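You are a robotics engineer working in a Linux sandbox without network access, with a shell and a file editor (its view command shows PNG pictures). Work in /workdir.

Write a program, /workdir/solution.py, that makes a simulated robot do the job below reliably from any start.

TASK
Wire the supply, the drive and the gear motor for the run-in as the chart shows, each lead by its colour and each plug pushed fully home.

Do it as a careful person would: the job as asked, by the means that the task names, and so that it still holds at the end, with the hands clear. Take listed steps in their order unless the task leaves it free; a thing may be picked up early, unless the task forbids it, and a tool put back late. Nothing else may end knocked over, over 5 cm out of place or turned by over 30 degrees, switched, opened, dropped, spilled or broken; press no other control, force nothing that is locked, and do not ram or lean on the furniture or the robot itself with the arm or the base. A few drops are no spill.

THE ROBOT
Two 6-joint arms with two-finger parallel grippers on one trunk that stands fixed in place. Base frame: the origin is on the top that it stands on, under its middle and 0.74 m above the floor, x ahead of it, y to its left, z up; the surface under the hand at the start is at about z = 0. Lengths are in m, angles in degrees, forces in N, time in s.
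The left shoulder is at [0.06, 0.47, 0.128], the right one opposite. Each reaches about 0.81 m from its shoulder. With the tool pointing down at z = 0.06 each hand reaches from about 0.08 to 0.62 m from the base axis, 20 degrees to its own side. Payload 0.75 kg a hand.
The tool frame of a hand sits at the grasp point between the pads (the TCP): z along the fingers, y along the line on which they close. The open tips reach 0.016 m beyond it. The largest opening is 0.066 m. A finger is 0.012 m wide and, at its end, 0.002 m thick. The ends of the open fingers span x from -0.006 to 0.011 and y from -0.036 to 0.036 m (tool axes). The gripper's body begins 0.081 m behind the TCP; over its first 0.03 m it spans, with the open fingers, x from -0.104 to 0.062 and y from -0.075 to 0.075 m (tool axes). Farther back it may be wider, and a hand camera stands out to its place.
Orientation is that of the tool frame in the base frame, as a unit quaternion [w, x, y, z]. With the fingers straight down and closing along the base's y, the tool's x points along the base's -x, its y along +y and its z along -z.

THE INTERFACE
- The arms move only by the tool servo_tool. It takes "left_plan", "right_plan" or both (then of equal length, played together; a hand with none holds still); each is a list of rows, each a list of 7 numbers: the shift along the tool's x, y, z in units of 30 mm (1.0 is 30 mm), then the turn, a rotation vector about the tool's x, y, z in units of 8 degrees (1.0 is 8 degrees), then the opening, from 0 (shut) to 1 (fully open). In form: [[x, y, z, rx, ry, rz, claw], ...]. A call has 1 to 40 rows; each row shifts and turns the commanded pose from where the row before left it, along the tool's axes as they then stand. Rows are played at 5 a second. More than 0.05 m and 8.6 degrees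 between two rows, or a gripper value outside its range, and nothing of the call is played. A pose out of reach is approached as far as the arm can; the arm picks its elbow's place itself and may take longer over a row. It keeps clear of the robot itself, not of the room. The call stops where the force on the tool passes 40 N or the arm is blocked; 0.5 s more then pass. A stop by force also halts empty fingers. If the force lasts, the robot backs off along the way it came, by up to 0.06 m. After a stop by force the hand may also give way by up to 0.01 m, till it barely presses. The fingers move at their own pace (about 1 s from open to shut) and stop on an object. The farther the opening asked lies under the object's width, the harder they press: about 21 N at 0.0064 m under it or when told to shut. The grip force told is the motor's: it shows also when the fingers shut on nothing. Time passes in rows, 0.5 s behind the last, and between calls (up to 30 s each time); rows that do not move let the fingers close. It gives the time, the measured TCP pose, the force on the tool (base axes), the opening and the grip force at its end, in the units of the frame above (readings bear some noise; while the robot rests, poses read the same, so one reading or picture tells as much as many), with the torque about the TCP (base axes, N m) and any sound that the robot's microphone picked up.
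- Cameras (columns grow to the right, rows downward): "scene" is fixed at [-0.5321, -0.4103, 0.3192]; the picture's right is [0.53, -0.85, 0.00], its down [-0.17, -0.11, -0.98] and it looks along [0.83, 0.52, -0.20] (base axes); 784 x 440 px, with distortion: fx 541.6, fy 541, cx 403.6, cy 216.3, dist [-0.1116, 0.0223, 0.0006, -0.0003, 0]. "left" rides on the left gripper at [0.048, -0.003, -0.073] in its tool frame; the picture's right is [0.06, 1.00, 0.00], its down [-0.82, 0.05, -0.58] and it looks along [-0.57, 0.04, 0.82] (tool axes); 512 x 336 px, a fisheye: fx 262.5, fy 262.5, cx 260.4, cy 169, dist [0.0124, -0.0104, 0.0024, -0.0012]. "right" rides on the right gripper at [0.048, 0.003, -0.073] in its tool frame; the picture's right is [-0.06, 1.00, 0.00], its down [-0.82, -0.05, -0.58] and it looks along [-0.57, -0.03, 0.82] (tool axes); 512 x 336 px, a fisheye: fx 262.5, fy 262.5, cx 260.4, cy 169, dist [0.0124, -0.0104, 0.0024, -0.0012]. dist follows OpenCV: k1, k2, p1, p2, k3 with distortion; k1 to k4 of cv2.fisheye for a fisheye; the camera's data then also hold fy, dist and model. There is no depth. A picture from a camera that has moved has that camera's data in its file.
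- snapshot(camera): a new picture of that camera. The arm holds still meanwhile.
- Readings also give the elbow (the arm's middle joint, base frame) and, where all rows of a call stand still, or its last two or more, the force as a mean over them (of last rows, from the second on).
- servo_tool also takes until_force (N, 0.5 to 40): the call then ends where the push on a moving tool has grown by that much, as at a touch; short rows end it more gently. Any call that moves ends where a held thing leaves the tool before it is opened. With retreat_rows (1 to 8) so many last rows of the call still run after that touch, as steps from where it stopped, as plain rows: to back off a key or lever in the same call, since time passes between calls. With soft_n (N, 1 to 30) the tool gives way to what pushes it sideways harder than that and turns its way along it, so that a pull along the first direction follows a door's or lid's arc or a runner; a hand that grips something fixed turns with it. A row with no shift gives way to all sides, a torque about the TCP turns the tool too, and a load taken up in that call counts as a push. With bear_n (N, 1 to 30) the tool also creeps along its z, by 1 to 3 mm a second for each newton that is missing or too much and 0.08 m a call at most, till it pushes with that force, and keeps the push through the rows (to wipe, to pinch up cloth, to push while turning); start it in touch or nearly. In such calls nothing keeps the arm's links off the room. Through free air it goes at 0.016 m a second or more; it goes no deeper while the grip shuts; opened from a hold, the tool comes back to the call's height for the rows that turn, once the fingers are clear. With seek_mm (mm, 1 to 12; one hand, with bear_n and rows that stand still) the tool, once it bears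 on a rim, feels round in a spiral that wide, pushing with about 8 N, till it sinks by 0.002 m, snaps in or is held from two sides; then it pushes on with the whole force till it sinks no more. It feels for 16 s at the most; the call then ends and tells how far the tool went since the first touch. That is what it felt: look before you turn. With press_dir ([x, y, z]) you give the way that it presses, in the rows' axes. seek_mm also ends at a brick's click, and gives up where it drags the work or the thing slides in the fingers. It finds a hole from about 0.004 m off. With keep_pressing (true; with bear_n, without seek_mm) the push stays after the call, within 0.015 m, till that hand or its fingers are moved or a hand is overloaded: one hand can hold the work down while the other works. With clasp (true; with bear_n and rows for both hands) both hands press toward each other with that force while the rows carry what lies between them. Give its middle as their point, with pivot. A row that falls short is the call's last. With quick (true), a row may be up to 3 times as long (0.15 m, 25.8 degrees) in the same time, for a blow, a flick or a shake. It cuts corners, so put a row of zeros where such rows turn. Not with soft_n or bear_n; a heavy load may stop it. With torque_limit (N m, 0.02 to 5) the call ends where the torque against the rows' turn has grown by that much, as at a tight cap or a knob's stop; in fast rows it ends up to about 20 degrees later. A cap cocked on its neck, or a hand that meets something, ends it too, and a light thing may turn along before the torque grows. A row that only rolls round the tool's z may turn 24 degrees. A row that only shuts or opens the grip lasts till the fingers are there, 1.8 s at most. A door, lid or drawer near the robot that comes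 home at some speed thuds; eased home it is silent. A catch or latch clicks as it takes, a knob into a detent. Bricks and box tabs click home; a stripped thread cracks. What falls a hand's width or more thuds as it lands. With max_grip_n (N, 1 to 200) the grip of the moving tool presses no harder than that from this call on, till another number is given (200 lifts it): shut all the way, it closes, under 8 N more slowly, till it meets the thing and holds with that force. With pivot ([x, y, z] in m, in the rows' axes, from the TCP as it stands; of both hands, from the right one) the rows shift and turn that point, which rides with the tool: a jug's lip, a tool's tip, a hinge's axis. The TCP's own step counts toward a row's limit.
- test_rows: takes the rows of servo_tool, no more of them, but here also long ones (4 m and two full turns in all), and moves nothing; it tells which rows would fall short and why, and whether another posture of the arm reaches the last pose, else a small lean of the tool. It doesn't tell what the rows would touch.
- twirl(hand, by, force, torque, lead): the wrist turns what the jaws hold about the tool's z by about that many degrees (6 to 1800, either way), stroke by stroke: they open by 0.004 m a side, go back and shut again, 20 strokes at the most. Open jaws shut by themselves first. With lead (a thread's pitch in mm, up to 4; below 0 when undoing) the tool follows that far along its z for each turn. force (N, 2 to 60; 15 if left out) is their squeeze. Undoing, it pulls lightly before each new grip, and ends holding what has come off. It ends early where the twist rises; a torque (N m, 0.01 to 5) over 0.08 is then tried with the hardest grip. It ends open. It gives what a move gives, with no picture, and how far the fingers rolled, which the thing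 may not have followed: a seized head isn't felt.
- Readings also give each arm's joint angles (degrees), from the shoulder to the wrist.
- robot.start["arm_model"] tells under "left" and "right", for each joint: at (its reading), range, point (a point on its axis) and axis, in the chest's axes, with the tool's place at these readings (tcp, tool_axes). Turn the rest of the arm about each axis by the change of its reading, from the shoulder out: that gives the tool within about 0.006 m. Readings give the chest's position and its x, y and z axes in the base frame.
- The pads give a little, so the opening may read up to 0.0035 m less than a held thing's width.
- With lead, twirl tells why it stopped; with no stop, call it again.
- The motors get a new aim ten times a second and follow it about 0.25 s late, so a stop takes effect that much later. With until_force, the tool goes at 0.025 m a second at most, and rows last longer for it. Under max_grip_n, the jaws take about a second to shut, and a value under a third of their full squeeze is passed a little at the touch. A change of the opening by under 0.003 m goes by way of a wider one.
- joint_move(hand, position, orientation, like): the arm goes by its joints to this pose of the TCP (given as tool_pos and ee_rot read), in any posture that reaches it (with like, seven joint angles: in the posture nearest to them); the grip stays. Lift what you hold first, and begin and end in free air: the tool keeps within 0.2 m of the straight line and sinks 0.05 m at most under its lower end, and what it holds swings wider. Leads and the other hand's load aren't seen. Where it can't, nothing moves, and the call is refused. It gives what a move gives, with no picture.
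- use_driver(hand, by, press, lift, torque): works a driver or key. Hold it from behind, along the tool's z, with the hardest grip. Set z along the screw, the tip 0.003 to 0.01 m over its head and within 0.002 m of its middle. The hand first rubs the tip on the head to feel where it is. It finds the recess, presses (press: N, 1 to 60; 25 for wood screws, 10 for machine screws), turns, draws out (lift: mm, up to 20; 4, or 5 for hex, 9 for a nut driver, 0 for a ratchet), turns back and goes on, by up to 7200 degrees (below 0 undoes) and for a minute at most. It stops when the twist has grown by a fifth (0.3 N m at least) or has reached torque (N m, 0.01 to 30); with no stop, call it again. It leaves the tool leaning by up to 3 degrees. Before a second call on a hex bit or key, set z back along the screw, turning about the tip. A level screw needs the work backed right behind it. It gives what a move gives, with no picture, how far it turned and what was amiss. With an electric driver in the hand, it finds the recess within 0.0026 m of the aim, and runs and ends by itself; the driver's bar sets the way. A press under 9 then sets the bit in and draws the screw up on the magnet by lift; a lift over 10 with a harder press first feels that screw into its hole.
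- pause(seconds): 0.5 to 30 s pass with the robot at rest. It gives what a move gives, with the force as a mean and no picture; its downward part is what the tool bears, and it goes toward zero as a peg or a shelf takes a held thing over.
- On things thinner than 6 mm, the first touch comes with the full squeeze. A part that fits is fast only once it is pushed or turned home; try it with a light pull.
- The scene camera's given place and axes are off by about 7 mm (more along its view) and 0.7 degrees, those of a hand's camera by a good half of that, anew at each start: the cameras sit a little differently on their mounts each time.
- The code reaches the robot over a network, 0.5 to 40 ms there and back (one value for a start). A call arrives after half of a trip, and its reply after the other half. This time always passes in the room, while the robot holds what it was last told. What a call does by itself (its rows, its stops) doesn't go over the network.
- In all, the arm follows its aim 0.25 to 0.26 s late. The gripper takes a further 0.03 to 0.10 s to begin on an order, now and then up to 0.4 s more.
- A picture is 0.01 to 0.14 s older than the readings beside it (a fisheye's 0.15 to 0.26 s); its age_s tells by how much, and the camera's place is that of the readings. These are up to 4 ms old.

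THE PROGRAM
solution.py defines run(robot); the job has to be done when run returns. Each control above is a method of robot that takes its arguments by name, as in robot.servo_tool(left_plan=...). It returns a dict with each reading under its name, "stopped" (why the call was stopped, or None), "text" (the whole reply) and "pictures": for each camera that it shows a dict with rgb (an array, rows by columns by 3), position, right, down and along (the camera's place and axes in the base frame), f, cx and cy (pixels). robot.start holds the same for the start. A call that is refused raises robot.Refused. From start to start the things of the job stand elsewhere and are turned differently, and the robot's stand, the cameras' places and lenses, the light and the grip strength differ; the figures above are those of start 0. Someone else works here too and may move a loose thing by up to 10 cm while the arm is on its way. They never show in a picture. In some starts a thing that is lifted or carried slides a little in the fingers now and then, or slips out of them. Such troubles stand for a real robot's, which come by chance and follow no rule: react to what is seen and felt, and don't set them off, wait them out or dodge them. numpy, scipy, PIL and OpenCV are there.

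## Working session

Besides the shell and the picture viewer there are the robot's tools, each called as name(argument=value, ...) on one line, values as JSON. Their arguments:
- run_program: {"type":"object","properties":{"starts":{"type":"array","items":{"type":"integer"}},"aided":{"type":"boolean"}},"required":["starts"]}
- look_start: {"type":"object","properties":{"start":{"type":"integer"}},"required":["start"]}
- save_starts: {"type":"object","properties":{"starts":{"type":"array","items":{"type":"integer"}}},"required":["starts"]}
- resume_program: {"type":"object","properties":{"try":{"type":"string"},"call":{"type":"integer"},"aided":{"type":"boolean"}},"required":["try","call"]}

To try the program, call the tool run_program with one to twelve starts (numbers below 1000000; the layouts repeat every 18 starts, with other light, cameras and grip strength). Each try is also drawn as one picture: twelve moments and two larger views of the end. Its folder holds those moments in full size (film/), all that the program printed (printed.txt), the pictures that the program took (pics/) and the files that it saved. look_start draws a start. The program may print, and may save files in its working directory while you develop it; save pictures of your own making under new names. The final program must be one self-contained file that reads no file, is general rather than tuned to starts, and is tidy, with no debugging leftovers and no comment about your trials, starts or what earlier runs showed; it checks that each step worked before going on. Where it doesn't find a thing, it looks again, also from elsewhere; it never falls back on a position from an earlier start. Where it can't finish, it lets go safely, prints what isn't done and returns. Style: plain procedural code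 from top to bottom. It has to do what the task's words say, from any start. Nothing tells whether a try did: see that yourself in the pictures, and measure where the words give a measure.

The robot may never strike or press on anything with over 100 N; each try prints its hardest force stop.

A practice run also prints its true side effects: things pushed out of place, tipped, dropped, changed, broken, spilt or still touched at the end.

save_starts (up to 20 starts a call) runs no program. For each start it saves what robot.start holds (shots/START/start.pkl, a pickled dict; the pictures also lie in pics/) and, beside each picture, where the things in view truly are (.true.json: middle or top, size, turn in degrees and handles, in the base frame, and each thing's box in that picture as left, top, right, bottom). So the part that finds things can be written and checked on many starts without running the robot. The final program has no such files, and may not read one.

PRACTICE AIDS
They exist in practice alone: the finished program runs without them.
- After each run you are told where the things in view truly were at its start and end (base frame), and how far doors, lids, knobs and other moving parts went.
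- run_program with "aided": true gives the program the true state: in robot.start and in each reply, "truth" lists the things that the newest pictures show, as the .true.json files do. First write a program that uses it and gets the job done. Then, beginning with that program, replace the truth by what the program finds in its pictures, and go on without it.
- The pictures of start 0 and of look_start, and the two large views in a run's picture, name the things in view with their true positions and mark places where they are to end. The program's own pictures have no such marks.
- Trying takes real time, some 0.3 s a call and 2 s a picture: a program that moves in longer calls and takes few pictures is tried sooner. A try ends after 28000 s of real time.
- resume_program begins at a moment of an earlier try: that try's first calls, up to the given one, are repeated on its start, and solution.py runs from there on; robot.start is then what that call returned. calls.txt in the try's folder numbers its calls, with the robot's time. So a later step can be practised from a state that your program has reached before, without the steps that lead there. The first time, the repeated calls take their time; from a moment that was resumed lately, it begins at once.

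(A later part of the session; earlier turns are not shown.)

```bash
cd /workdir; cat src/h_find.py
```

```text
# ---------------------------------------------------------------- finding the leads

def on_map(layer, points):
    return sample(layer, (points[..., 1::-1] - MAP_GRID[0, 0, 1::-1]) / MAP_CELL)


def in_sight(job, view, camera, points):
    """Which points near the bench the view shows from above, with nothing in the way."""
    seen = apply(invert(camera), points)
    pixels, sight = project(view, seen), camera[0] - points
    shown = inside(view, pixels, 2) & (unit(seen)[..., 2] > 0.3) & (unit(sight)[..., 2] > 0.5)
    shown[shown] = sample(view["open"], pixels[shown]) > 2
    for rise in (0.0, 0.018, 0.036, 0.046, 0.07, 0.095, 0.14):
        between = points[shown] + sight[shown] * np.minimum(rise / sight[shown][:, 2:], 1)
        shown[shown] = np.minimum(device_distance(job, between), robot_distance(apply(bench_pose(job["bench"]), between))) > 0.002
    return shown


def overhead(view, camera, shown, height):
    """The view as from straight above at this height: how much each shown cell of the map has each lead's colour."""
    colours = np.zeros(MAP_GRID.shape)
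    colours[shown] = sample(view["image"], project(view, apply(invert(camera), MAP_GRID[shown] + [0, 0, height])))
    layers = {colour: lead_likeness(colours, colour) * shown for colour in COLOURS}
    value = colours.max(axis=-1)
    dark_line = ramp(value / (ndimage.grey_closing(value, 6) + 1), 0.8, 0.64) * ndimage.minimum_filter(shown, 5)
    coloured = ndimage.maximum_filter(np.max([layers[colour] for colour in COLOURS if colour != "black"], axis=0), 4)
    layers["black"] = np.maximum(layers["black"], dark_line) * (1 - ramp(coloured, 0.1, 0.5))
    return layers


def lying(place, heading, height):
    return np.r_[place[:2], height], rot_z(heading)


def heading_of(pose):
    return np.degrees(np.arctan2(pose[1][1, 0], pose[1][0, 0]))


def middle_of(plug):
    return apply(plug, [-BODY_LENGTH / 2, 0, 0])


def roll_of(pose):
    return np.degrees(np.arctan2(pose[1][2, 1], pose[1][2, 2]))


def on_edge(plug, roll):
    """A plug at the same place on the bench, rolled by this angle."""
    height = LYING_HEIGHT * abs(rot_x(roll)[1, 1:]).sum()
    return np.r_[plug[0][:2], height], rot_z(heading_of(plug)) @ rot_x(roll)


def on_its_side(plug):
    return abs(roll_of(plug)) > 30


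def shows_roll(view, camera, plug):
    """Whether a view is from near and above a plug, so that it tells a broad face from a narrow one."""
    sight = apply(invert(on_edge(plug, 0)), camera[0])
    return (np.linalg.norm(sight) < 0.19 and abs(sight[1]) < 0.45 * sight[2]
            and inside(view, project(view, apply(invert(camera), plug[0])), 25))


def shell_match(view, camera, plug):
    """How well the bare metal ahead of the green plug agrees with an oblong shell at this pose."""
    corners = list(itertools.product((0, PIN_LENGTH["green"]), *[(half, -half) for half in BOX_SHELL]))
    pixels = np.round(8 * project(view, apply(compose(invert(camera), plug), corners))).astype(np.int32)
    mask = cv2.fillPoly(np.zeros(view["open"].shape, np.uint8), [cv2.convexHull(pixels)], 1, shift=3)
    warmth = view["image"][..., 0] / (view["image"][..., 2] + 1)
    bare = 1 - ndimage.maximum_filter(np.maximum(likeness(view["image"], "green"), ramp(warmth, 1.2, 1.4)), 3)
    around = warmth[(cv2.dilate(mask, np.ones((25, 25))) > 0) & (bare > 0.9)]
    return np.sum((ramp(warmth - np.median(around), 0.04, 0.14) - 0.5) * bare * mask) if len(around) else 0.0


def fit_lying(view, camera, colour, plug):
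    """The pose of a plug on the bench and how well it fits.  The square green one may lie on an edge or on its side."""
    flat, share = fit_plug(view, colour, camera, on_edge(plug, 0), [0.005, 0.005, 0.0003, 0.1, 0.5, 8], (8, 4, 3))
    fits = [(on_edge(flat, 0), share)]
    if colour != "green" or np.linalg.norm(camera[0] - plug[0]) > 0.19:
        return fits[0]
    for roll in (0, -25, 25, 45):
        start = moved(on_edge(flat, roll), (camera[0] - flat[0]) * [1, 1, 0] * 0.00006 * abs(roll) / camera[0][2])
        pose, share = fit_plug(view, colour, camera, start, [0.004, 0.004, 0.001, 10, 5, 8], (8, 5, 3, 3))
        roll = wrap(4 * roll_of(pose)) / 4
        fits.append((on_edge(pose, roll * (abs(roll) > 12)), share - 0.05))
    pose, share = max(fits, key=lambda fit: fit[1])
    other = rolled(pose, -np.copysign(90, roll_of(pose)))
    if shows_roll(view, camera, pose) and shell_match(view, camera, other) > max(40, 0.92 * shell_match(view, camera, pose)):
        return other, share
    return pose, share


def plugs_in(view, camera, colour, layers):
    """The plugs of a colour in a view, as thick patches with a cable leaving them, each with how well it fits.

    That cable may be hidden under another lead.
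    """
    cover = ndimage.maximum_filter(np.max([layers[other] for other in COLOURS if other != colour], axis=0), 4)
    layer = np.maximum(layers[colour], 0.52 * ramp(cover, 0.1, 0.5))
    mask = cv2.morphologyEx((layers[colour] > 0.5).astype(np.uint8), cv2.MORPH_CLOSE, np.ones((3, 3)))
    thickness = ndimage.gaussian_filter(cv2.distanceTransform(mask, cv2.DIST_L2, 5), 1.0) * MAP_CELL
    thickness[ndimage.maximum_filter(thickness, 21) > 0.016] = 0
    headings, plugs = np.arange(0, 360, 5), []
    ways = np.array([rot_z(heading)[:, 0] for heading in headings])
    for _ in range(5):
        peak, thick = MAP_GRID.reshape(-1, 3)[thickness.argmax()], thickness.max()
        if thick < 0.0052:
            break
        middle = MAP_GRID[(np.linalg.norm(MAP_GRID - peak, axis=-1) < 0.022) & (thickness > 0.65 * thick)].mean(axis=0)
        thickness[np.minimum(*np.linalg.norm([MAP_GRID - middle, MAP_GRID - peak], axis=-1)) < 0.02] = 0
        tails = on_map(layer, middle - ways[:, None] * np.linspace(0.02, 0.034, 8)[:, None]).mean(axis=1)
        tails = ndimage.gaussian_filter1d(tails, 1.0, mode="wrap")
        best = np.flatnonzero((tails == ndimage.maximum_filter1d(tails, 9, mode="wrap")) & (tails > max(0.25, 0.6 * tails.max())))
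        starts = [lying(middle + ways[k] * BODY_LENGTH / 2, headings[k], LYING_HEIGHT) for k in best[np.argsort(-tails[best])][:3]]
        starts += [moved(plug, -0.008 * plug[1][:, 0]) for plug in starts if on_map(cover, apply(plug, TAIL_POINTS[:2])).mean() > 0.5]
        fits = [fit_lying(view, camera, colour, plug) for plug in starts]
        plugs += [(plug, share * ramp(on_map(layer, apply(plug, TAIL_POINTS)).mean(), 0.2, 0.6)) for plug, share in fits]
    return distinct([(plug, share) for plug, share in plugs if share > 0.5])


def distinct(plugs):
    """Of the plugs that share a place, the one that fits best; the best come first."""
    kept = []
    for plug, share in sorted(plugs, key=lambda fit: -fit[1]):
        if all(np.linalg.norm(middle_of(plug) - middle_of(other)) > 0.035 for other, _ in kept):
            kept.append((plug, share))
    return kept


def notice(job, view):
    """Bring the map of the cables and the list of the lying plugs up to date with a view.

    A wired lead hangs in the air, at no certain height, so it is drawn wide.
    """
    camera = camera_of(job, view)
    shown = in_sight(job, view, camera, MAP_GRID + [0, 0, ARC_HEIGHT])
    layers = overhead(view, camera, shown, ARC_HEIGHT)
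    for colour in wired(job):
        arc = layers[colour] * (abs(beyond_arc(job, colour, MAP_GRID)) < 0.06)
        job["map"][colour][shown] = ndimage.maximum_filter(ramp(arc, 0.4, 0.8), 7)[shown]
    shown = in_sight(job, view, camera, MAP_GRID + [0, 0, LYING_HEIGHT])
    cables, layers = (overhead(view, camera, shown, height) for height in (CABLE_RADIUS, LYING_HEIGHT))
    for colour in (colour for colour in COLOURS if open_sockets(job, colour)):
        job["map"][colour][shown] = cables[colour][shown]
        still = [(plug, share * (1 - 0.3 * on_map(1.0 * shown, apply(plug, BODY_POINTS)).min())) for plug, share in job["lying"][colour]
                 if on_map(shown * (1 - layers[colour]), apply(plug, BODY_POINTS)).mean() < 0.5]
        found = [(plug if shows_roll(view, camera, plug) else as_before(job, colour, plug), share)
                 for plug, share in plugs_in(view, camera, colour, layers)]
        job["lying"][colour] = distinct(found + still)


def as_before(job, colour, plug):
    """A plug with the roll that it had when last seen at this place."""
    known = [other for other, _ in job["lying"][colour] if np.linalg.norm((middle_of(other) - middle_of(plug))[:2]) < 0.008]
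    return on_edge(plug, roll_of(known[0])) if known else plug


def open_sockets(job, colour):
    return [name for name in job["chart"][colour] if name not in job["plugged"]]


def filled_sockets(job, colour):
    return [name for name in job["chart"][colour] if name in job["plugged"]]


def forget(job, colour):
    job["map"][colour], job["lying"][colour] = np.zeros(MAP_GRID.shape[:2]), []


def cable_spots(job, colour):
    """Poses on straight, bare stretches of a cable, each with how clear it lies."""
    layers = job["map"]
    crowd = np.max([layers[each] for each in COLOURS], axis=0)
    offsets = np.stack(np.meshgrid(*[np.arange(-7, 8) * MAP_CELL] * 2, indexing="ij"), axis=-1)
    scores = []
    for heading in range(0, 180, 10):
        along, across = np.moveaxis(abs(offsets @ rot_z(heading)[:2, :2]), -1, 0)
        line = ramp(along, 0.012, 0.01) * ramp(across, 0.002, 0.0)
        flanks = ramp(along, 0.009, 0.007) * ramp(abs(across - 0.009), 0.003, 0.002)
        scores.append(cv2.filter2D(layers[colour], -1, line / line.sum()) - 1.5 * cv2.filter2D(crowd, -1, flanks / flanks.sum()))
    score, headings, spots = np.max(scores, axis=0), 10 * np.argmax(scores, axis=0), []
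    score[MAP_GRID[..., 0] < -0.32] = 0
    for plug in free_plugs(job, colour):
        score[np.linalg.norm(MAP_GRID - middle_of(plug), axis=-1) < 0.034] = 0
    while score.max() > 0.35:
        cell = np.unravel_index(np.argmax(score), score.shape)
        spots.append((lying(MAP_GRID[cell], headings[cell], CABLE_RADIUS), score[cell]))
        score[max(cell[0] - 4, 0):cell[0] + 5, max(cell[1] - 4, 0):cell[1] + 5] = 0
    return spots


def free_plugs(job, colour):
    return [plug for plug, _ in job["lying"][colour][:len(open_sockets(job, colour))]]


def socket_for(job, colour, plug):
    """The left end of a lead goes to its left socket, so that the cable makes no loop."""
    names = sorted(open_sockets(job, colour), key=lambda name: SOCKETS[name][1])
    others = [middle_of(other) for other in free_plugs(job, colour) if other is not plug]
    outward = middle_of(plug) - others[0] if others else plug[1][:, 0]
    return names[-1 if outward[1] > 0 else 0]


def inner_first(job, colour):
    """Whether a plug that waited before this lead's inner socket would lie out of reach."""
    return remoteness(job, socket_place(min(job["chart"][colour], key=lambda name: abs(SOCKETS[name][1]))) - [0.11, 0, 0]) > 2


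def next_socket(job, colour):
    return sorted(open_sockets(job, colour), key=lambda name: abs(SOCKETS[name][1]))[0 if inner_first(job, colour) else -1]


def next_plugs(job, colour):
    """The plugs of a lead that may go in now: that for the next socket, or both if it keeps failing."""
    return [plug for plug in free_plugs(job, colour)
            if socket_for(job, colour, plug) == next_socket(job, colour) or job["setbacks"][colour] >= PATIENCE]


def survey(job, colour):
    """Look down on the bench from one place after another, the likeliest first, until a lead's free plugs are found."""
    near = expected_place(job, colour)
    places = [(rank + abs(middle - near[0]) / 0.06 + abs(own_side(job, hand) * y - near[1]) / 0.1 + 0.5 * (hand != job["working"]),
               hand, x, y, z, heading, pitch) for hand in HANDS for rank, middle, x, y, z, heading, pitch in SURVEY_POSES]
    for tried, (_, hand, x, y, z, heading, pitch) in enumerate(sorted(places)[:5 + 3 * job["setbacks"][colour]]):
        if len(free_plugs(job, colour)) == len(open_sockets(job, colour)) or (tried > 1 and next_plugs(job, colour)):
            return
        work_with(job, hand)
        side = own_side(job, hand)
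        goal = nearest_posture(job, hand, (x, side * y, z), side * heading, pitch, FULL_OPENING, 0.02)
        if goal is not None and go(job, hand, goal, FULL_OPENING):
            notice(job, look(job, hand))
            note("survey", hand, x, y, pitch, [(middle_of(plug)[:2].round(3).tolist(), round(heading_of(plug)), round(roll_of(plug)), round(float(share), 2)) for plug, share in job["lying"][colour]])


def expected_place(job, colour):
    return job["expected"].get(colour, before_socket(next_socket(job, colour)))


def hidden_plug(job, colour):
    """Where a plug that was not made out most likely lies: where its lead is thickest, near the place expected."""
    score = ndimage.gaussian_filter(job["map"][colour], 2.5) - np.linalg.norm(MAP_GRID - expected_place(job, colour), axis=-1)
    known = [middle_of(plug) for plug in free_plugs(job, colour)]
    for place in known + [socket_place(name) * [1, 1, 0] for name in job["plugged"]]:
        score[np.linalg.norm(MAP_GRID - place, axis=-1) < 0.05] = -np.inf
    place = MAP_GRID.reshape(-1, 3)[score.argmax()]
    way = min((place - spot[0] for spot, _ in cable_spots(job, colour)), key=lambda way: abs(np.linalg.norm(way) - 0.05), default=place)
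    return lying(place + unit(way) * BODY_LENGTH / 2, np.degrees(np.arctan2(way[1], way[0])), LYING_HEIGHT)


def crowding(job, colour, points):
    """How much of these places the other leads cover."""
    return np.max([on_map(job["map"][other], points) for other in COLOURS if other != colour], axis=0).mean()


def before_socket(name):
    return socket_place(name) - [0.06, 0, 0]


def beyond_arc(job, colour, place):
    """How far a place lies outside the half ellipse in which a lead hangs once both its plugs are in; inside, below 0."""
    ends, place = [SOCKETS[name][1] for name in job["chart"][colour]], np.asarray(place)
    radius, half = CABLE_LENGTH / np.pi, abs(ends[0] - ends[1]) / 2
    out = np.minimum(place[..., 0] + BODY_LENGTH + RELIEF_LENGTH, 0) / np.sqrt(2 * radius ** 2 - half ** 2)
    return (np.hypot(out, (place[..., 1] - np.mean(ends)) / half) - 1) * radius


def curl_cost(colour, names, plug):
    """A cost for slack between the sockets and the square plug: a slack cable curls, and turns that plug on its side."""
    back = [-BODY_LENGTH - RELIEF_LENGTH, 0, 0]
    slack = [CABLE_LENGTH - np.linalg.norm(apply(plug, back) - socket_place(name) - back) for name in names]
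    return max(max(slack, default=0.0) - 0.045, 0.0) / 0.012 if colour == "green" else 0.0


def wired(job):
    return [colour for colour in COLOURS if not open_sockets(job, colour)]


def under_arcs(job, colours, place):
    """How much (0 to 1) the arc of one of these leads hangs in the way of fingers at a place."""
    return max([ramp(abs(beyond_arc(job, colour, place)), 0.04, 0.018) for colour in colours], default=0.0)


def under_cables(job, colour, place):
    """The same for the arcs of all wired leads and for the cable that stands out from another lead's first plug."""
    first = [name for other in COLOURS if other not in [colour] + wired(job) for name in filled_sockets(job, other)]
    return max([under_arcs(job, wired(job), place)]
               + [ramp(abs(place[1] - SOCKETS[name][1]), 0.035, 0.018) * ramp(place[0], -0.15, -0.12) for name in first])


def across_arcs(job, place, goal):
    """Whether the arc of a wired lead hangs between two places."""
    return any(beyond_arc(job, colour, place) * beyond_arc(job, colour, goal) < 0 for colour in wired(job))


CABLE_LENGTH = 0.31
PATIENCE = 5
ARC_HEIGHT = 0.03
MAP_CELL = 0.002
MAP_GRID = np.stack(np.meshgrid(np.arange(-0.34, 0.008, MAP_CELL), np.arange(-0.5, 0.5, MAP_CELL), 0.0, indexing="ij"), axis=-1)[:, :, 0]
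TAIL_POINTS = np.linspace([-0.033, 0, 0], [-0.044, 0, 0], 5)
BODY_POINTS = np.linspace([-0.005, -0.004, 0], [-0.025, 0.004, 0], 5)
SURVEY_POSES = ((0, -0.09, -0.11, 0.21, 0.19, 0, 0), (0, -0.09, -0.11, 0.06, 0.19, 0, 0), (0, -0.18, -0.14, 0.25, 0.2, 0, -20),
                (0, -0.18, -0.13, 0.1, 0.2, 0, -20), (1.5, -0.1, -0.05, 0.2, 0.16, 0, -20), (1.5, -0.1, -0.05, 0.06, 0.16, 0, -20),
                (1.5, -0.06, -0.08, 0.33, 0.17, 0, 0), (3, -0.12, -0.12, 0.1, 0.14, -50, 0), (3, -0.12, -0.12, 0.2, 0.14, 40, 0),
                (3, -0.26, -0.2, 0.2, 0.2, 0, -25))
```

```bash
cd /workdir; cat src/i_pick.py
```

```text
# ---------------------------------------------------------------- choosing a grip

def on_bench(pose, cable):
    """The pose, raised or lowered so that the fingertips stand just above the bench as they hold."""
    width, gap = (2 * CABLE_RADIUS, -0.0005) if cable else (0.018, 0.001)
    lowest = min(apply(pose, FINGERTIPS + [0, side * width / 2, 0])[:, 2].min() for side in (1, -1))
    up = [0, 0, 1] - pose[1][:, 1] * pose[1][2, 1]
    return moved(pose, up / up[2] * (gap - lowest))


def grip_pose(grip):
    """The tool's pose with its pads on both sides of the grip's spot, or a little behind it."""
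    axes = grip["spot"][1] @ rot_z(grip["swing"]) @ rot_x(grip["roll"]) @ tool_axes(0, grip["pitch"])
    return on_bench((apply(grip["spot"], [-grip["back"], 0, 0]) - axes @ PAD, axes), grip["cable"])


def backed_off(pose, distance):
    return moved(pose, -distance * pose[1][:, 2])


def held_pose(pose, grip, opening=None):
    """Where in the tool's frame a lying plug comes to sit as the fingers shut on it at this pose.

    The square plug may stay caught by its edges, as the opening then tells.
    """
    plug, across = grip["plug"], pose[1][:, 1] * np.sign(np.cos(np.radians(grip["swing"])))
    flat = unit(across * [1, 1, 0])
    middle = middle_of(plug) - flat * (across @ (middle_of(plug) - pose[0])) / (across @ flat)
    along = np.cross(flat, [0, 0, 1])
    held = middle + along * BODY_LENGTH / 2, np.c_[along, across, np.cross(along, across)]
    if grip["colour"] == "green":
        askew = roll_of(plug) - roll_of(held)
        held = rolled(held, askew if opening is None else np.copysign(np.interp(opening, *EDGE_GRIPS), askew))
    return compose(invert(pose), held)


def stretch(job, hand, place):
    """A cost for working far from the shoulder, where the arm is soft."""
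    return max(0, np.linalg.norm(place - apply(job[hand]["footing"], shoulder(hand))) - 0.45) / 0.1


def remoteness(job, place):
    """A cost for a place on the bench that an upright hand can hardly reach."""
    return 5 * max(0, min(stretch(job, hand, place) for hand in HANDS) - 0.7)


def crowd_cost(job, colour, spot, swing, width):
    """A cost for other leads between the fingers or under them."""
    frame = spot[0], rot_z(heading_of(spot) + swing)
    crowd = [crowding(job, colour, apply(frame, [[x, side * (width + y), 0] for x in (-0.009, -0.002, 0.005) for y in reach]))
             for reach in ((-width, 0.002, 0.005), (0.007, 0.01)) for side in (1, -1)]
    return 8 * max(crowd[:2]) + max(crowd)


def grips_on(job, colour, plug, spot, cable, swings, pitches, rolls):
    """Ways to take hold of a spot, each with a cost for being askew, crowded or tried in vain before."""
    width = 0.002 if cable else plug[0][2]
    for swing in swings:
        crowd, askew = crowd_cost(job, colour, spot, swing, width), abs(wrap(2 * swing)) / 2
        opening = 2 * width + (0.009 if crowd > 0.15 else 0.016) + 0.0003 * askew
        for hand, pitch, roll in itertools.product(HANDS, pitches, rolls):
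            grip = {"hand": hand, "colour": colour, "plug": plug, "spot": spot, "cable": cable, "width": width, "opening": opening,
                    "swing": swing, "pitch": pitch, "roll": roll, "back": 0.0, "socket": None, "crowd": crowd}
            place, axes = grip_pose(grip)
            again = sum(0.7 + 2.0 * (np.trace(axes.T @ failed[1]) > 2.95) for failed in job["failed"]
                        if np.linalg.norm(failed[0] - place) < 0.012)
            grip["cost"] = (crowd + 5 * under_cables(job, colour, spot[0]) + again + stretch(job, hand, place)
                            + askew / 15 + abs(pitch - pitches[0]) / 20 + (roll / 15) ** 2
                            + (colour == "green") * (2.0 if cable else abs(roll) / 15))
            yield grip


def within_reach(job, grip, pose, margin=0.004):
    """Joint angles for gripping at this pose if the hand can come in along its fingers, else None."""
    q = feasible(job, grip["hand"], pose, grip["opening"], margin)
    above = None if q is None else feasible(job, grip["hand"], backed_off(pose, APPROACH), grip["opening"], 2 * margin)
    return q if above is not None and abs(above - q).max() < 60 else None


def serves_socket(job, grip):
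    """Whether the hand can take the plug with this grip and bring it home, even if it tilts a little in the fingers."""
    pose = grip_pose(grip)
    q = within_reach(job, grip, pose)
    if q is None:
        return False
    grip = dict(grip, wound=wound_heading(job, grip["hand"], q))
    return all(entry_for(job, grip, tilted(held_pose(pose, grip, opening), tilt), margin)
               for tilt, opening, margin in ((0.0, None, 0.003), (-2.5, 0.0, 0.001), (2.5, 0.0, 0.001)))


def body_spot(plug):
    """The middle of a plug's body, with axes square to the faces that stand most upright."""
    return middle_of(plug), rot_z(heading_of(plug)) @ rot_x(wrap(4 * roll_of(plug)) / 4)


def body_grips(job, colour, plug, swings, pitches, rolls):
    return list(grips_on(job, colour, plug, body_spot(plug), False, swings, pitches, rolls))


def rear_hold(pitch):
    """How far behind its middle an upright hand holds a plug, to stay clear of the face."""
    return 0.011 * ramp(abs(pitch), 14, 2)


def pushing_grips(job, colour, plug, name, swings, rolls):
    """Grips for taking a plug to this socket.  With the hand turned round, its camera barely sees the socket."""
    facing = body_grips(job, colour, plug, swings, (19, 25, 30, 14, 9, 5, 2, -1), rolls)
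    turned = body_grips(job, colour, plug, np.add(swings, 180), (-27, -21), rolls)
    return [dict(grip, socket=name, back=rear_hold(grip["pitch"]), cost=grip["cost"] + rear_hold(grip["pitch"]) / 0.02 + extra)
            for grips, extra in ((facing, 0.0), (turned, 2.2)) for grip in grips]


def is_caught(job, colour, plug):
    """Whether the last plug of a lead lies in another's arc, which its cable would hook on the way to the socket."""
    names = open_sockets(job, colour)
    return len(names) == 1 and any(beyond_arc(job, other, middle_of(plug)) < 0 < beyond_arc(job, other, before_socket(names[0]))
                                   for other in wired(job))


def plugging_grip(job, colour):
    """The best grip that takes a plug of this lead straight to its socket, or None."""
    grips, dearest = [], 4.5 + 1.5 * (inner_first(job, colour) + max(0, job["setbacks"][colour] - PATIENCE))
    for plug in (plug for plug in next_plugs(job, colour) if not on_its_side(plug) and not towing_plugs(job, colour)):
        name = socket_for(job, colour, plug)
        for grip in pushing_grips(job, colour, plug, name, (0, 8, -8, 16, -16, 27, -27), (0, 5, -5, 11, -11, 18, -18)):
            cost = grip["cost"] + stretch(job, grip["hand"], socket_place(name)) + 5 * is_caught(job, colour, plug)
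            if cost < dearest:
                grips.append(dict(grip, cost=cost))
    return next((grip for grip in sorted(grips, key=lambda grip: grip["cost"]) if serves_socket(job, grip)), None)


def shifting_grip(job, colour):
    """The best grip, on a plug or on the cable near it, for laying that plug in a better place; or None."""
    grips, spots, seen = [], cable_spots(job, colour), plugs_to_take(job, colour)
    swings, rolls = (0, 180, 20, -20, 160, -160, 38, -38, 142, -142), (0, 10, -10, 20, -20, 28, -28)
    for plug in seen or [hidden_plug(job, colour)]:
        goal = before_socket(socket_for(job, colour, plug))
        found = body_grips(job, colour, plug, swings, (10, -5, 25, 38), rolls[:5]) if seen else []
        for spot, score in spots:
            apart = np.linalg.norm(spot[0] - apply(plug, [-BODY_LENGTH - RELIEF_LENGTH, 0, 0]))
            if 0.008 < apart < 0.14:
                found += [dict(grip, cost=grip["cost"] + 2 - score + apart / 0.03)
                          for grip in grips_on(job, colour, plug, spot, True, swings, (0, 15, 30), rolls)]
        caught, places = is_caught(job, colour, plug), resting_places(job, colour, plug)
        grips += [(dict(grip, cost=grip["cost"] + 8 * (caught and across_arcs(job, grip["spot"][0], goal))), places) for grip in found if places]
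    grips.sort(key=lambda pair: pair[0]["cost"])
    reachable, best = (pair for pair in grips if within_reach(job, pair[0], grip_pose(pair[0])) is not None), (np.inf, None)
    for grip, places in itertools.islice(reachable, 25):
        if grip["cost"] + places[0][0] < best[0] - 0.5:
            cost = grip["cost"] + resting_pose(job, grip, places)[0]
            best = (cost, grip) if cost < best[0] else best
    return best[1]


def waiting_cost(job, colour, name, plug):
    """How poor a place it is for a plug to lie in until it is taken to this socket."""
    middle = middle_of(plug)
    by_robot = ramp(robot_distance(apply(bench_pose(job["bench"]), middle)), 0.075, 0.04)
    return (abs(middle[0] + 0.11) / 0.05 + abs(middle[1] - SOCKETS[name][1]) / 0.12 + 3 * by_robot + remoteness(job, middle)
            + 12 * crowding(job, colour, apply(plug, ROOM_POINTS)) + 5 * under_cables(job, colour, middle))


def in_leash(names, plug, spot=(-0.06, 0, 0)):
    """Whether a plug can lie here, its cable passing a spot behind it, without pulling at its other end in these sockets."""
    return all(np.linalg.norm(apply(plug, spot) - before_socket(name)) < 0.3 - np.linalg.norm(spot) for name in names)


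def towed_plug(job, colour, plug):
    """The lead's other plug, if that one is to go in next but lies far from the lead's arm; moving this one draws it near."""
    hand = min(HANDS, key=lambda hand: sum(stretch(job, hand, socket_place(name)) for name in job["chart"][colour]))
    return next((other for other in next_plugs(job, colour) if job["setbacks"][colour] < PATIENCE
                 and stretch(job, hand, other[0]) > max(1.2, stretch(job, hand, plug[0]) + 0.5)), None)


def towing_plugs(job, colour):
    return [plug for plug in free_plugs(job, colour) if towed_plug(job, colour, plug)]


def plugs_to_take(job, colour):
    return towing_plugs(job, colour) or next_plugs(job, colour)


def overshoot(start, goal):
    """How far beyond and above its place a towing plug is led before it is laid down."""
    return 0.06 * unit((goal[0] - start[0]) * [1, 1, 0]) + [0, 0, 0.07]


def trailing_pose(towed, plug, target):
    return dragged(middle_of(towed), apply(plug, BEHIND), apply(target, BEHIND) + overshoot(plug, target))


def can_be_plugged(job, colour, name, plug):
    return any(serves_socket(job, grip) for grip in pushing_grips(job, colour, plug, name, (0,), (0,)))


def resting_places(job, colour, plug):
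    """Poses in the open to which a plug could be moved, the best first.

    Each comes with its cost and with a test of whether the lead can then be plugged in.
    """
    towed, anchors = towed_plug(job, colour, plug), filled_sockets(job, colour)
    name, others, places = socket_for(job, colour, towed or plug), [other for other in COLOURS if other != colour], []
    grid = (np.arange(-0.03, -0.16, -0.03), np.arange(-0.54, 0.55, 0.03)) if towed else (np.arange(-0.08, -0.17, -0.02), np.arange(-0.3, 0.31, 0.03))
    for x, y, heading in itertools.product(*grid, range(-90, 91, 30)):
        target = lying(np.array([x, y]) + rot_z(heading)[:2, 0] * BODY_LENGTH / 2, heading, LYING_HEIGHT)
        way, turned = np.linalg.norm(middle_of(target) - middle_of(plug)), abs(wrap(heading - heading_of(plug)))
        if way > 0.025 and in_leash(anchors, target) and not (towed and turned > 35):
            waiting = trailing_pose(towed, plug, target) if towed else target
            cost = (waiting_cost(job, colour, name, waiting) + curl_cost(colour, anchors, target) + way / (0.5 if towed else 0.1)
                    + turned / 50 + abs(heading) / 150 + 3 * under_arcs(job, others, middle_of(waiting)))
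            places.append((cost, target, functools.cache(lambda waiting=waiting: towed or can_be_plugged(job, colour, name, waiting))))
    return sorted(places, key=lambda place: place[0])


def resting_pose(job, grip, places):
    """The cost and the tool's pose for laying the gripped end in the best of these places that the hand can get to."""
    hand, pose = grip["hand"], grip_pose(grip)
    wound = wound_heading(job, hand, joints_for(job, hand, pose))
    plug = lying(grip["plug"][0], heading_of(grip["plug"]) + wrap(2 * grip["swing"]) / 2, LYING_HEIGHT)
    anchors, spot = filled_sockets(job, grip["colour"]) * grip["cable"], apply(invert(plug), grip["spot"][0])
    places = [(cost + 6 * across_arcs(job, pose[0], middle_of(target)), target, serves)
              for cost, target, serves in places if in_leash(anchors, target, spot)]
    for cost, target, serves in sorted(places, key=lambda place: place[0])[:80]:
        rest = on_bench(compose(compose(target, invert(plug)), pose), grip["cable"])
        q = within_reach(job, grip, rest)
        if q is not None and abs(wound_heading(job, hand, q) - wound) < 150 and serves():
            return cost, rest
    return np.inf, pose


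# ---------------------------------------------------------------- picking up and laying down

def find_again(job, grip, view):
    """The grip, set right by a close view; None if the lead is no longer there."""
    notice(job, view)
    if grip["cable"]:
        spots = [(None, spot) for spot, _ in cable_spots(job, grip["colour"])]
    else:
        spots = [(plug, body_spot(plug)) for plug, _ in job["lying"][grip["colour"]] if not (grip["socket"] and on_its_side(plug))]
    for plug, spot in sorted(spots, key=lambda pair: np.linalg.norm(pair[1][0] - grip["spot"][0])):
        turned = wrap(heading_of(spot) - heading_of(grip["spot"]))
        turned = wrap(2 * turned) / 2 if grip["cable"] else turned
        if np.linalg.norm(spot[0] - grip["spot"][0]) < 0.012 and max(abs(turned), abs(roll_of(spot) - roll_of(grip["spot"]))) < 15:
            return dict(grip, plug=plug or grip["plug"], spot=(spot[0], rot_z(turned) @ grip["spot"][1]))
    return None


def take_hold(job, grip):
    """Come down on the spot and shut the fingers; gives the grip as taken, or None where nothing is rightly held."""
    hand, colour = grip["hand"], grip["colour"]
    work_with(job, hand)
    job["failed"].append(grip_pose(grip))
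    if not go(job, hand, joints_for(job, hand, backed_off(grip_pose(grip), APPROACH)), 0.044, 0.01):
        note("no way to the grip")
        return None
    grip = find_again(job, grip, look(job, hand))
    if grip is None or within_reach(job, grip, grip_pose(grip), -0.001) is None:
        note("not there" if grip is None else "no longer in reach", [(middle_of(plug)[:2].round(3).tolist(), round(heading_of(plug)), round(roll_of(plug)), round(float(share), 2)) for plug, share in job["lying"][colour]])
        return None
    if crowd_cost(job, colour, grip["spot"], grip["swing"], grip["width"]) > grip["crowd"] + 3:
        note("crowded", crowd_cost(job, colour, grip["spot"], grip["swing"], grip["width"]), grip["crowd"])
        return None
    if not slide(job, hand, backed_off(grip_pose(grip), 0.024), grip["opening"] + 0.004):
        return None
    if not grip["cable"]:
        view = look(job, hand)
        plug, share = fit_lying(view, camera_of(job, view), colour, grip["plug"])
        note("close fit", round(share, 2), ((plug[0] - grip["plug"][0]) * 1000).round(1), round(heading_of(plug) - heading_of(grip["plug"]), 1))
        if share > 0.7 and on_its_side(plug) and grip["socket"]:
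            job["lying"][colour] = distinct([(plug, 1.1)] + job["lying"][colour])
            return None
        if share > 0.4:
            plug = on_edge(plug, roll_of(grip["plug"]))
            grip = dict(grip, plug=plug, spot=body_spot(plug))
    if slide(job, hand, backed_off(grip_pose(grip), 0.006), grip["opening"]) and shut_on(job, grip):
        return dict(grip, wound=wound_heading(job, hand, job[hand]["q"]))
    let_go(job, hand, grip["opening"])
    return None


def shut_on(job, grip):
    """Shut the fingers at the bench, or ever higher for a cable that hangs in the air; True if they hold.

    The lower finger of a rolled hand stands lower while open, so such a hand comes fully down only as it shuts.
    """
    hand, pose = grip["hand"], grip_pose(grip)
    dip = grip["cable"] * (grip["opening"] / 2 - grip["width"]) * abs(pose[1][2, 1])
    for rise in (0.0, 0.014, 0.028, 0.042) if grip["cable"] else (0.0,):
        if not slide(job, hand, moved(pose, [0, 0, rise or dip]), 0.016 if rise else None, rest=3 if rise else 1, learn=0.0):
            break
        if rise or dip < 0.0005:
            send(job, hand, [], 0.0, rest=5)
        else:
            slide(job, hand, pose, 0.0, rest=5, learn=0.0)
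        note("shut", rise, job[hand]["opening"], ((tool(job, hand)[0] - pose[0]) * 1000).round(1))
        if job[hand]["opening"] > 0.0008:
            return holds(job, grip)
    return False


def holds(job, grip):
    squarely = grip["socket"] and not (grip["colour"] == "green" and abs(grip["roll"]) > 5)
    low, high = (0.0008, 0.008) if grip["cable"] else (0.012, 0.0164 if squarely else 0.022)
    return low < job[grip["hand"]]["opening"] < high


def let_go(job, hand, opening):
    """Ease off, open the fingers and draw them away."""
    if job[hand]["unsure"]:
        take_over(job, hand, 0.0)
    follow(job, hand, [job[hand]["q"]], learn=0.0)
    send(job, hand, [], opening, rest=4)
    draw_back(job, hand)


def draw_back(job, hand):
    place, axes = tool(job, hand)
    for way in (-axes[:, 2], np.array([0, 0, 1.0]), unit([-1, 0, 2])):
        pose = place + way * max(0.045, (CARRY_HEIGHT - place[2]) / way[2]), axes
        if feasible(job, hand, pose, job[hand]["opening"], 0.002) is not None:
            return slide(job, hand, pose)
    return False


def lay_down(job, grip):
    hand, colour, towed = grip["hand"], grip["colour"], towed_plug(job, grip["colour"], grip["plug"])
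    pose = resting_pose(job, grip, resting_places(job, colour, grip["plug"]))[1]
    note("lay down at", pose[0], tool_angles(pose[1]), "towing" if towed else "")
    if towed:
        job["expected"][colour] = middle_of(trailing_pose(towed, grip["plug"], (pose[0], grip["plug"][1])))
        beyond = feasible(job, hand, moved(pose, overshoot(grip["plug"], pose)), 0.02, 0.008)
        if beyond is not None:
            go(job, hand, beyond, margin=0.008)
    above = joints_for(job, hand, backed_off(pose, APPROACH))
    if above is not None and go(job, hand, above, margin=0.008):
        slide(job, hand, moved(pose, [0, 0, 0.001]), learn=0.0)
    let_go(job, hand, grip["opening"] + 0.004)


# ---------------------------------------------------------------- rolling the square plug off its side

def neck_pose(plug, swing, roll):
    """The tool's pose with its pads on both sides of a lying plug's strain relief, rolled about it."""
    axes = rot_z(heading_of(plug)) @ rot_x(roll) @ tool_axes(swing)
    return apply(on_edge(plug, 0), NECK) - axes @ NECK_PAD, axes


def clear_of(pose):
    return moved(backed_off(pose, 0.016), [0, 0, 0.03])


def clear_posture(job, hand, pose):
    """Joint angles for a grip on the neck if the hand can come and go there, else None."""
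    for each in (backed_off(pose, 0.016), clear_of(pose)):
        if feasible(job, hand, each, NECK_OPENING, 0.002) is None:
            return None
    return feasible(job, hand, pose, NECK_OPENING, 0.001)


def rolling_move(job, colour, plug, hands):
    """The best (hand, swing, angle, pose to take, pose to let go) for rolling a plug flat by its neck, or None.

    The plug stays flat only if its cable ends up drawn out, unbent and untwisted, so both ways round are tried in turn.
    """
    name, anchors, neck, options = socket_for(job, colour, plug), filled_sockets(job, colour), (apply(plug, NECK), plug[1]), []
    if crowd_cost(job, colour, neck, 0, 0.004) > 3 or under_cables(job, colour, neck[0]) > 0.5:
        return None
    needed = 84 if abs(roll_of(plug)) > 60 else 48
    takes = [(hand, swing, first) for hand, swing, first in itertools.product(hands, (0, 180), range(-44, 45, 11))
             if clear_posture(job, hand, neck_pose(plug, swing, first)) is not None]
    for ahead, aside in itertools.product(np.arange(0, 0.161, 0.02), np.arange(-0.06, 0.061, 0.015)):
        target = lying(apply(on_edge(plug, 0), [ahead, aside, 0]), heading_of(plug) + np.degrees(aside / 0.22), LYING_HEIGHT)
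        if ahead > 0 and not (anchors and in_leash(anchors, target)):
            continue
        cost = waiting_cost(job, colour, name, target) + curl_cost(colour, anchors, target) + np.hypot(ahead, aside) / 0.08
        for (hand, swing, first), last in itertools.product(takes, range(-44, 45, 11)):
            if 44 <= abs(last - first) <= needed + 7 and (last - first) * job["last roll"] <= 0:
                options.append((cost + (needed - abs(last - first)) / 15 + (last > first) + stretch(job, hand, neck[0]) + swing / 360,
                                hand, swing, first, last, target))
    for _, hand, swing, first, last, target in sorted(options, key=lambda option: option[0]):
        take, rest = neck_pose(plug, swing, first), neck_pose(target, swing, last)
        q = clear_posture(job, hand, rest)
        if q is not None and abs(q - joints_for(job, hand, take)).max() < 150:
            return hand, swing, last - first, take, rest
    return None


def look_down_on(job, hand, place, heading):
    goal = nearest_posture(job, hand, np.r_[place[:2], 0.075], heading, 10, 0.044, 0.01)
    if goal is not None and go(job, hand, goal, 0.044, 0.01):
        notice(job, look(job, hand))


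def roll_flat(job, colour):
    """If the plug to be taken next lies on its side and can be rolled where it is, do that and give True."""
    plug = next(iter(next_plugs(job, colour)), None)
    if plug is None or not on_its_side(plug) or is_caught(job, colour, plug):
        return False
    move = rolling_move(job, colour, plug, HANDS)
    if move is None:
        return False
    hand, heading = move[0], heading_of(plug) + move[1]
    work_with(job, hand)
    look_down_on(job, hand, middle_of(plug), heading)
    plug = next(iter(next_plugs(job, colour)), None)
    move = plug and on_its_side(plug) and rolling_move(job, colour, plug, [hand])
    if move and go(job, hand, joints_for(job, hand, clear_of(move[3])), NECK_OPENING, 0.006):
        job["last roll"], take, rest = move[2:]
        note("ROLL", hand, middle_of(plug)[:2].round(3), round(heading_of(plug)), round(roll_of(plug)), tool_angles(take[1]).round(), rest[0].round(3), tool_angles(rest[1]).round())
        if all(slide(job, hand, backed_off(take, back), learn=0.6 * (back > 0)) for back in (0.016, 0.006, 0.0)):
            send(job, hand, [], 0.0, rest=5)
        note("neck", job[hand]["opening"], job[hand]["force"])
        if 0.003 < job[hand]["opening"] < 0.01 and slide(job, hand, moved(take, [0, 0, 0.02])):
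            if go(job, hand, joints_for(job, hand, moved(rest, [0, 0, 0.02])), margin=0.004):
                slide(job, hand, moved(rest, [0, 0, -0.001]), learn=0.0)
        pose = tool(job, hand)
        send(job, hand, [], NECK_OPENING, rest=4)
        slide(job, hand, backed_off(pose, 0.016), learn=0.0)
        slide(job, hand, clear_of(pose))
        job["failed"] = []
        job["lying"][colour] = [fit for fit in job["lying"][colour] if fit[0] is not plug]
        job["expected"][colour] = rest[0]
        look_down_on(job, hand, rest[0] + 0.02 * plug[1][:, 0], heading)
        note("now", [(middle_of(plug)[:2].round(3).tolist(), round(heading_of(plug)), round(roll_of(plug)), round(float(share), 2)) for plug, share in job["lying"][colour]])
    return True


NECK = np.array([-BODY_LENGTH - 0.008, 0.0, 0.0])
NECK_PAD = np.array([0.003, 0.0, 0.0115])
NECK_OPENING = 0.016
FINGERTIPS = np.array([[-0.002, 0.0, 0.0152], [0.0085, 0.0, 0.0162]])
PAD = np.array([0.003, 0.0, 0.0105])
EDGE_GRIPS = ((0.0153, 0.0162, 0.0173, 0.0191, 0.0203, 0.0208), (0, 5, 10, 20, 30, 40))
APPROACH = 0.06
CARRY_HEIGHT = 0.085
ROOM_POINTS = np.array([[x, y, 0] for x in np.arange(-0.04, 0.011, 0.005) for y in np.arange(-0.018, 0.019, 0.004)])
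```

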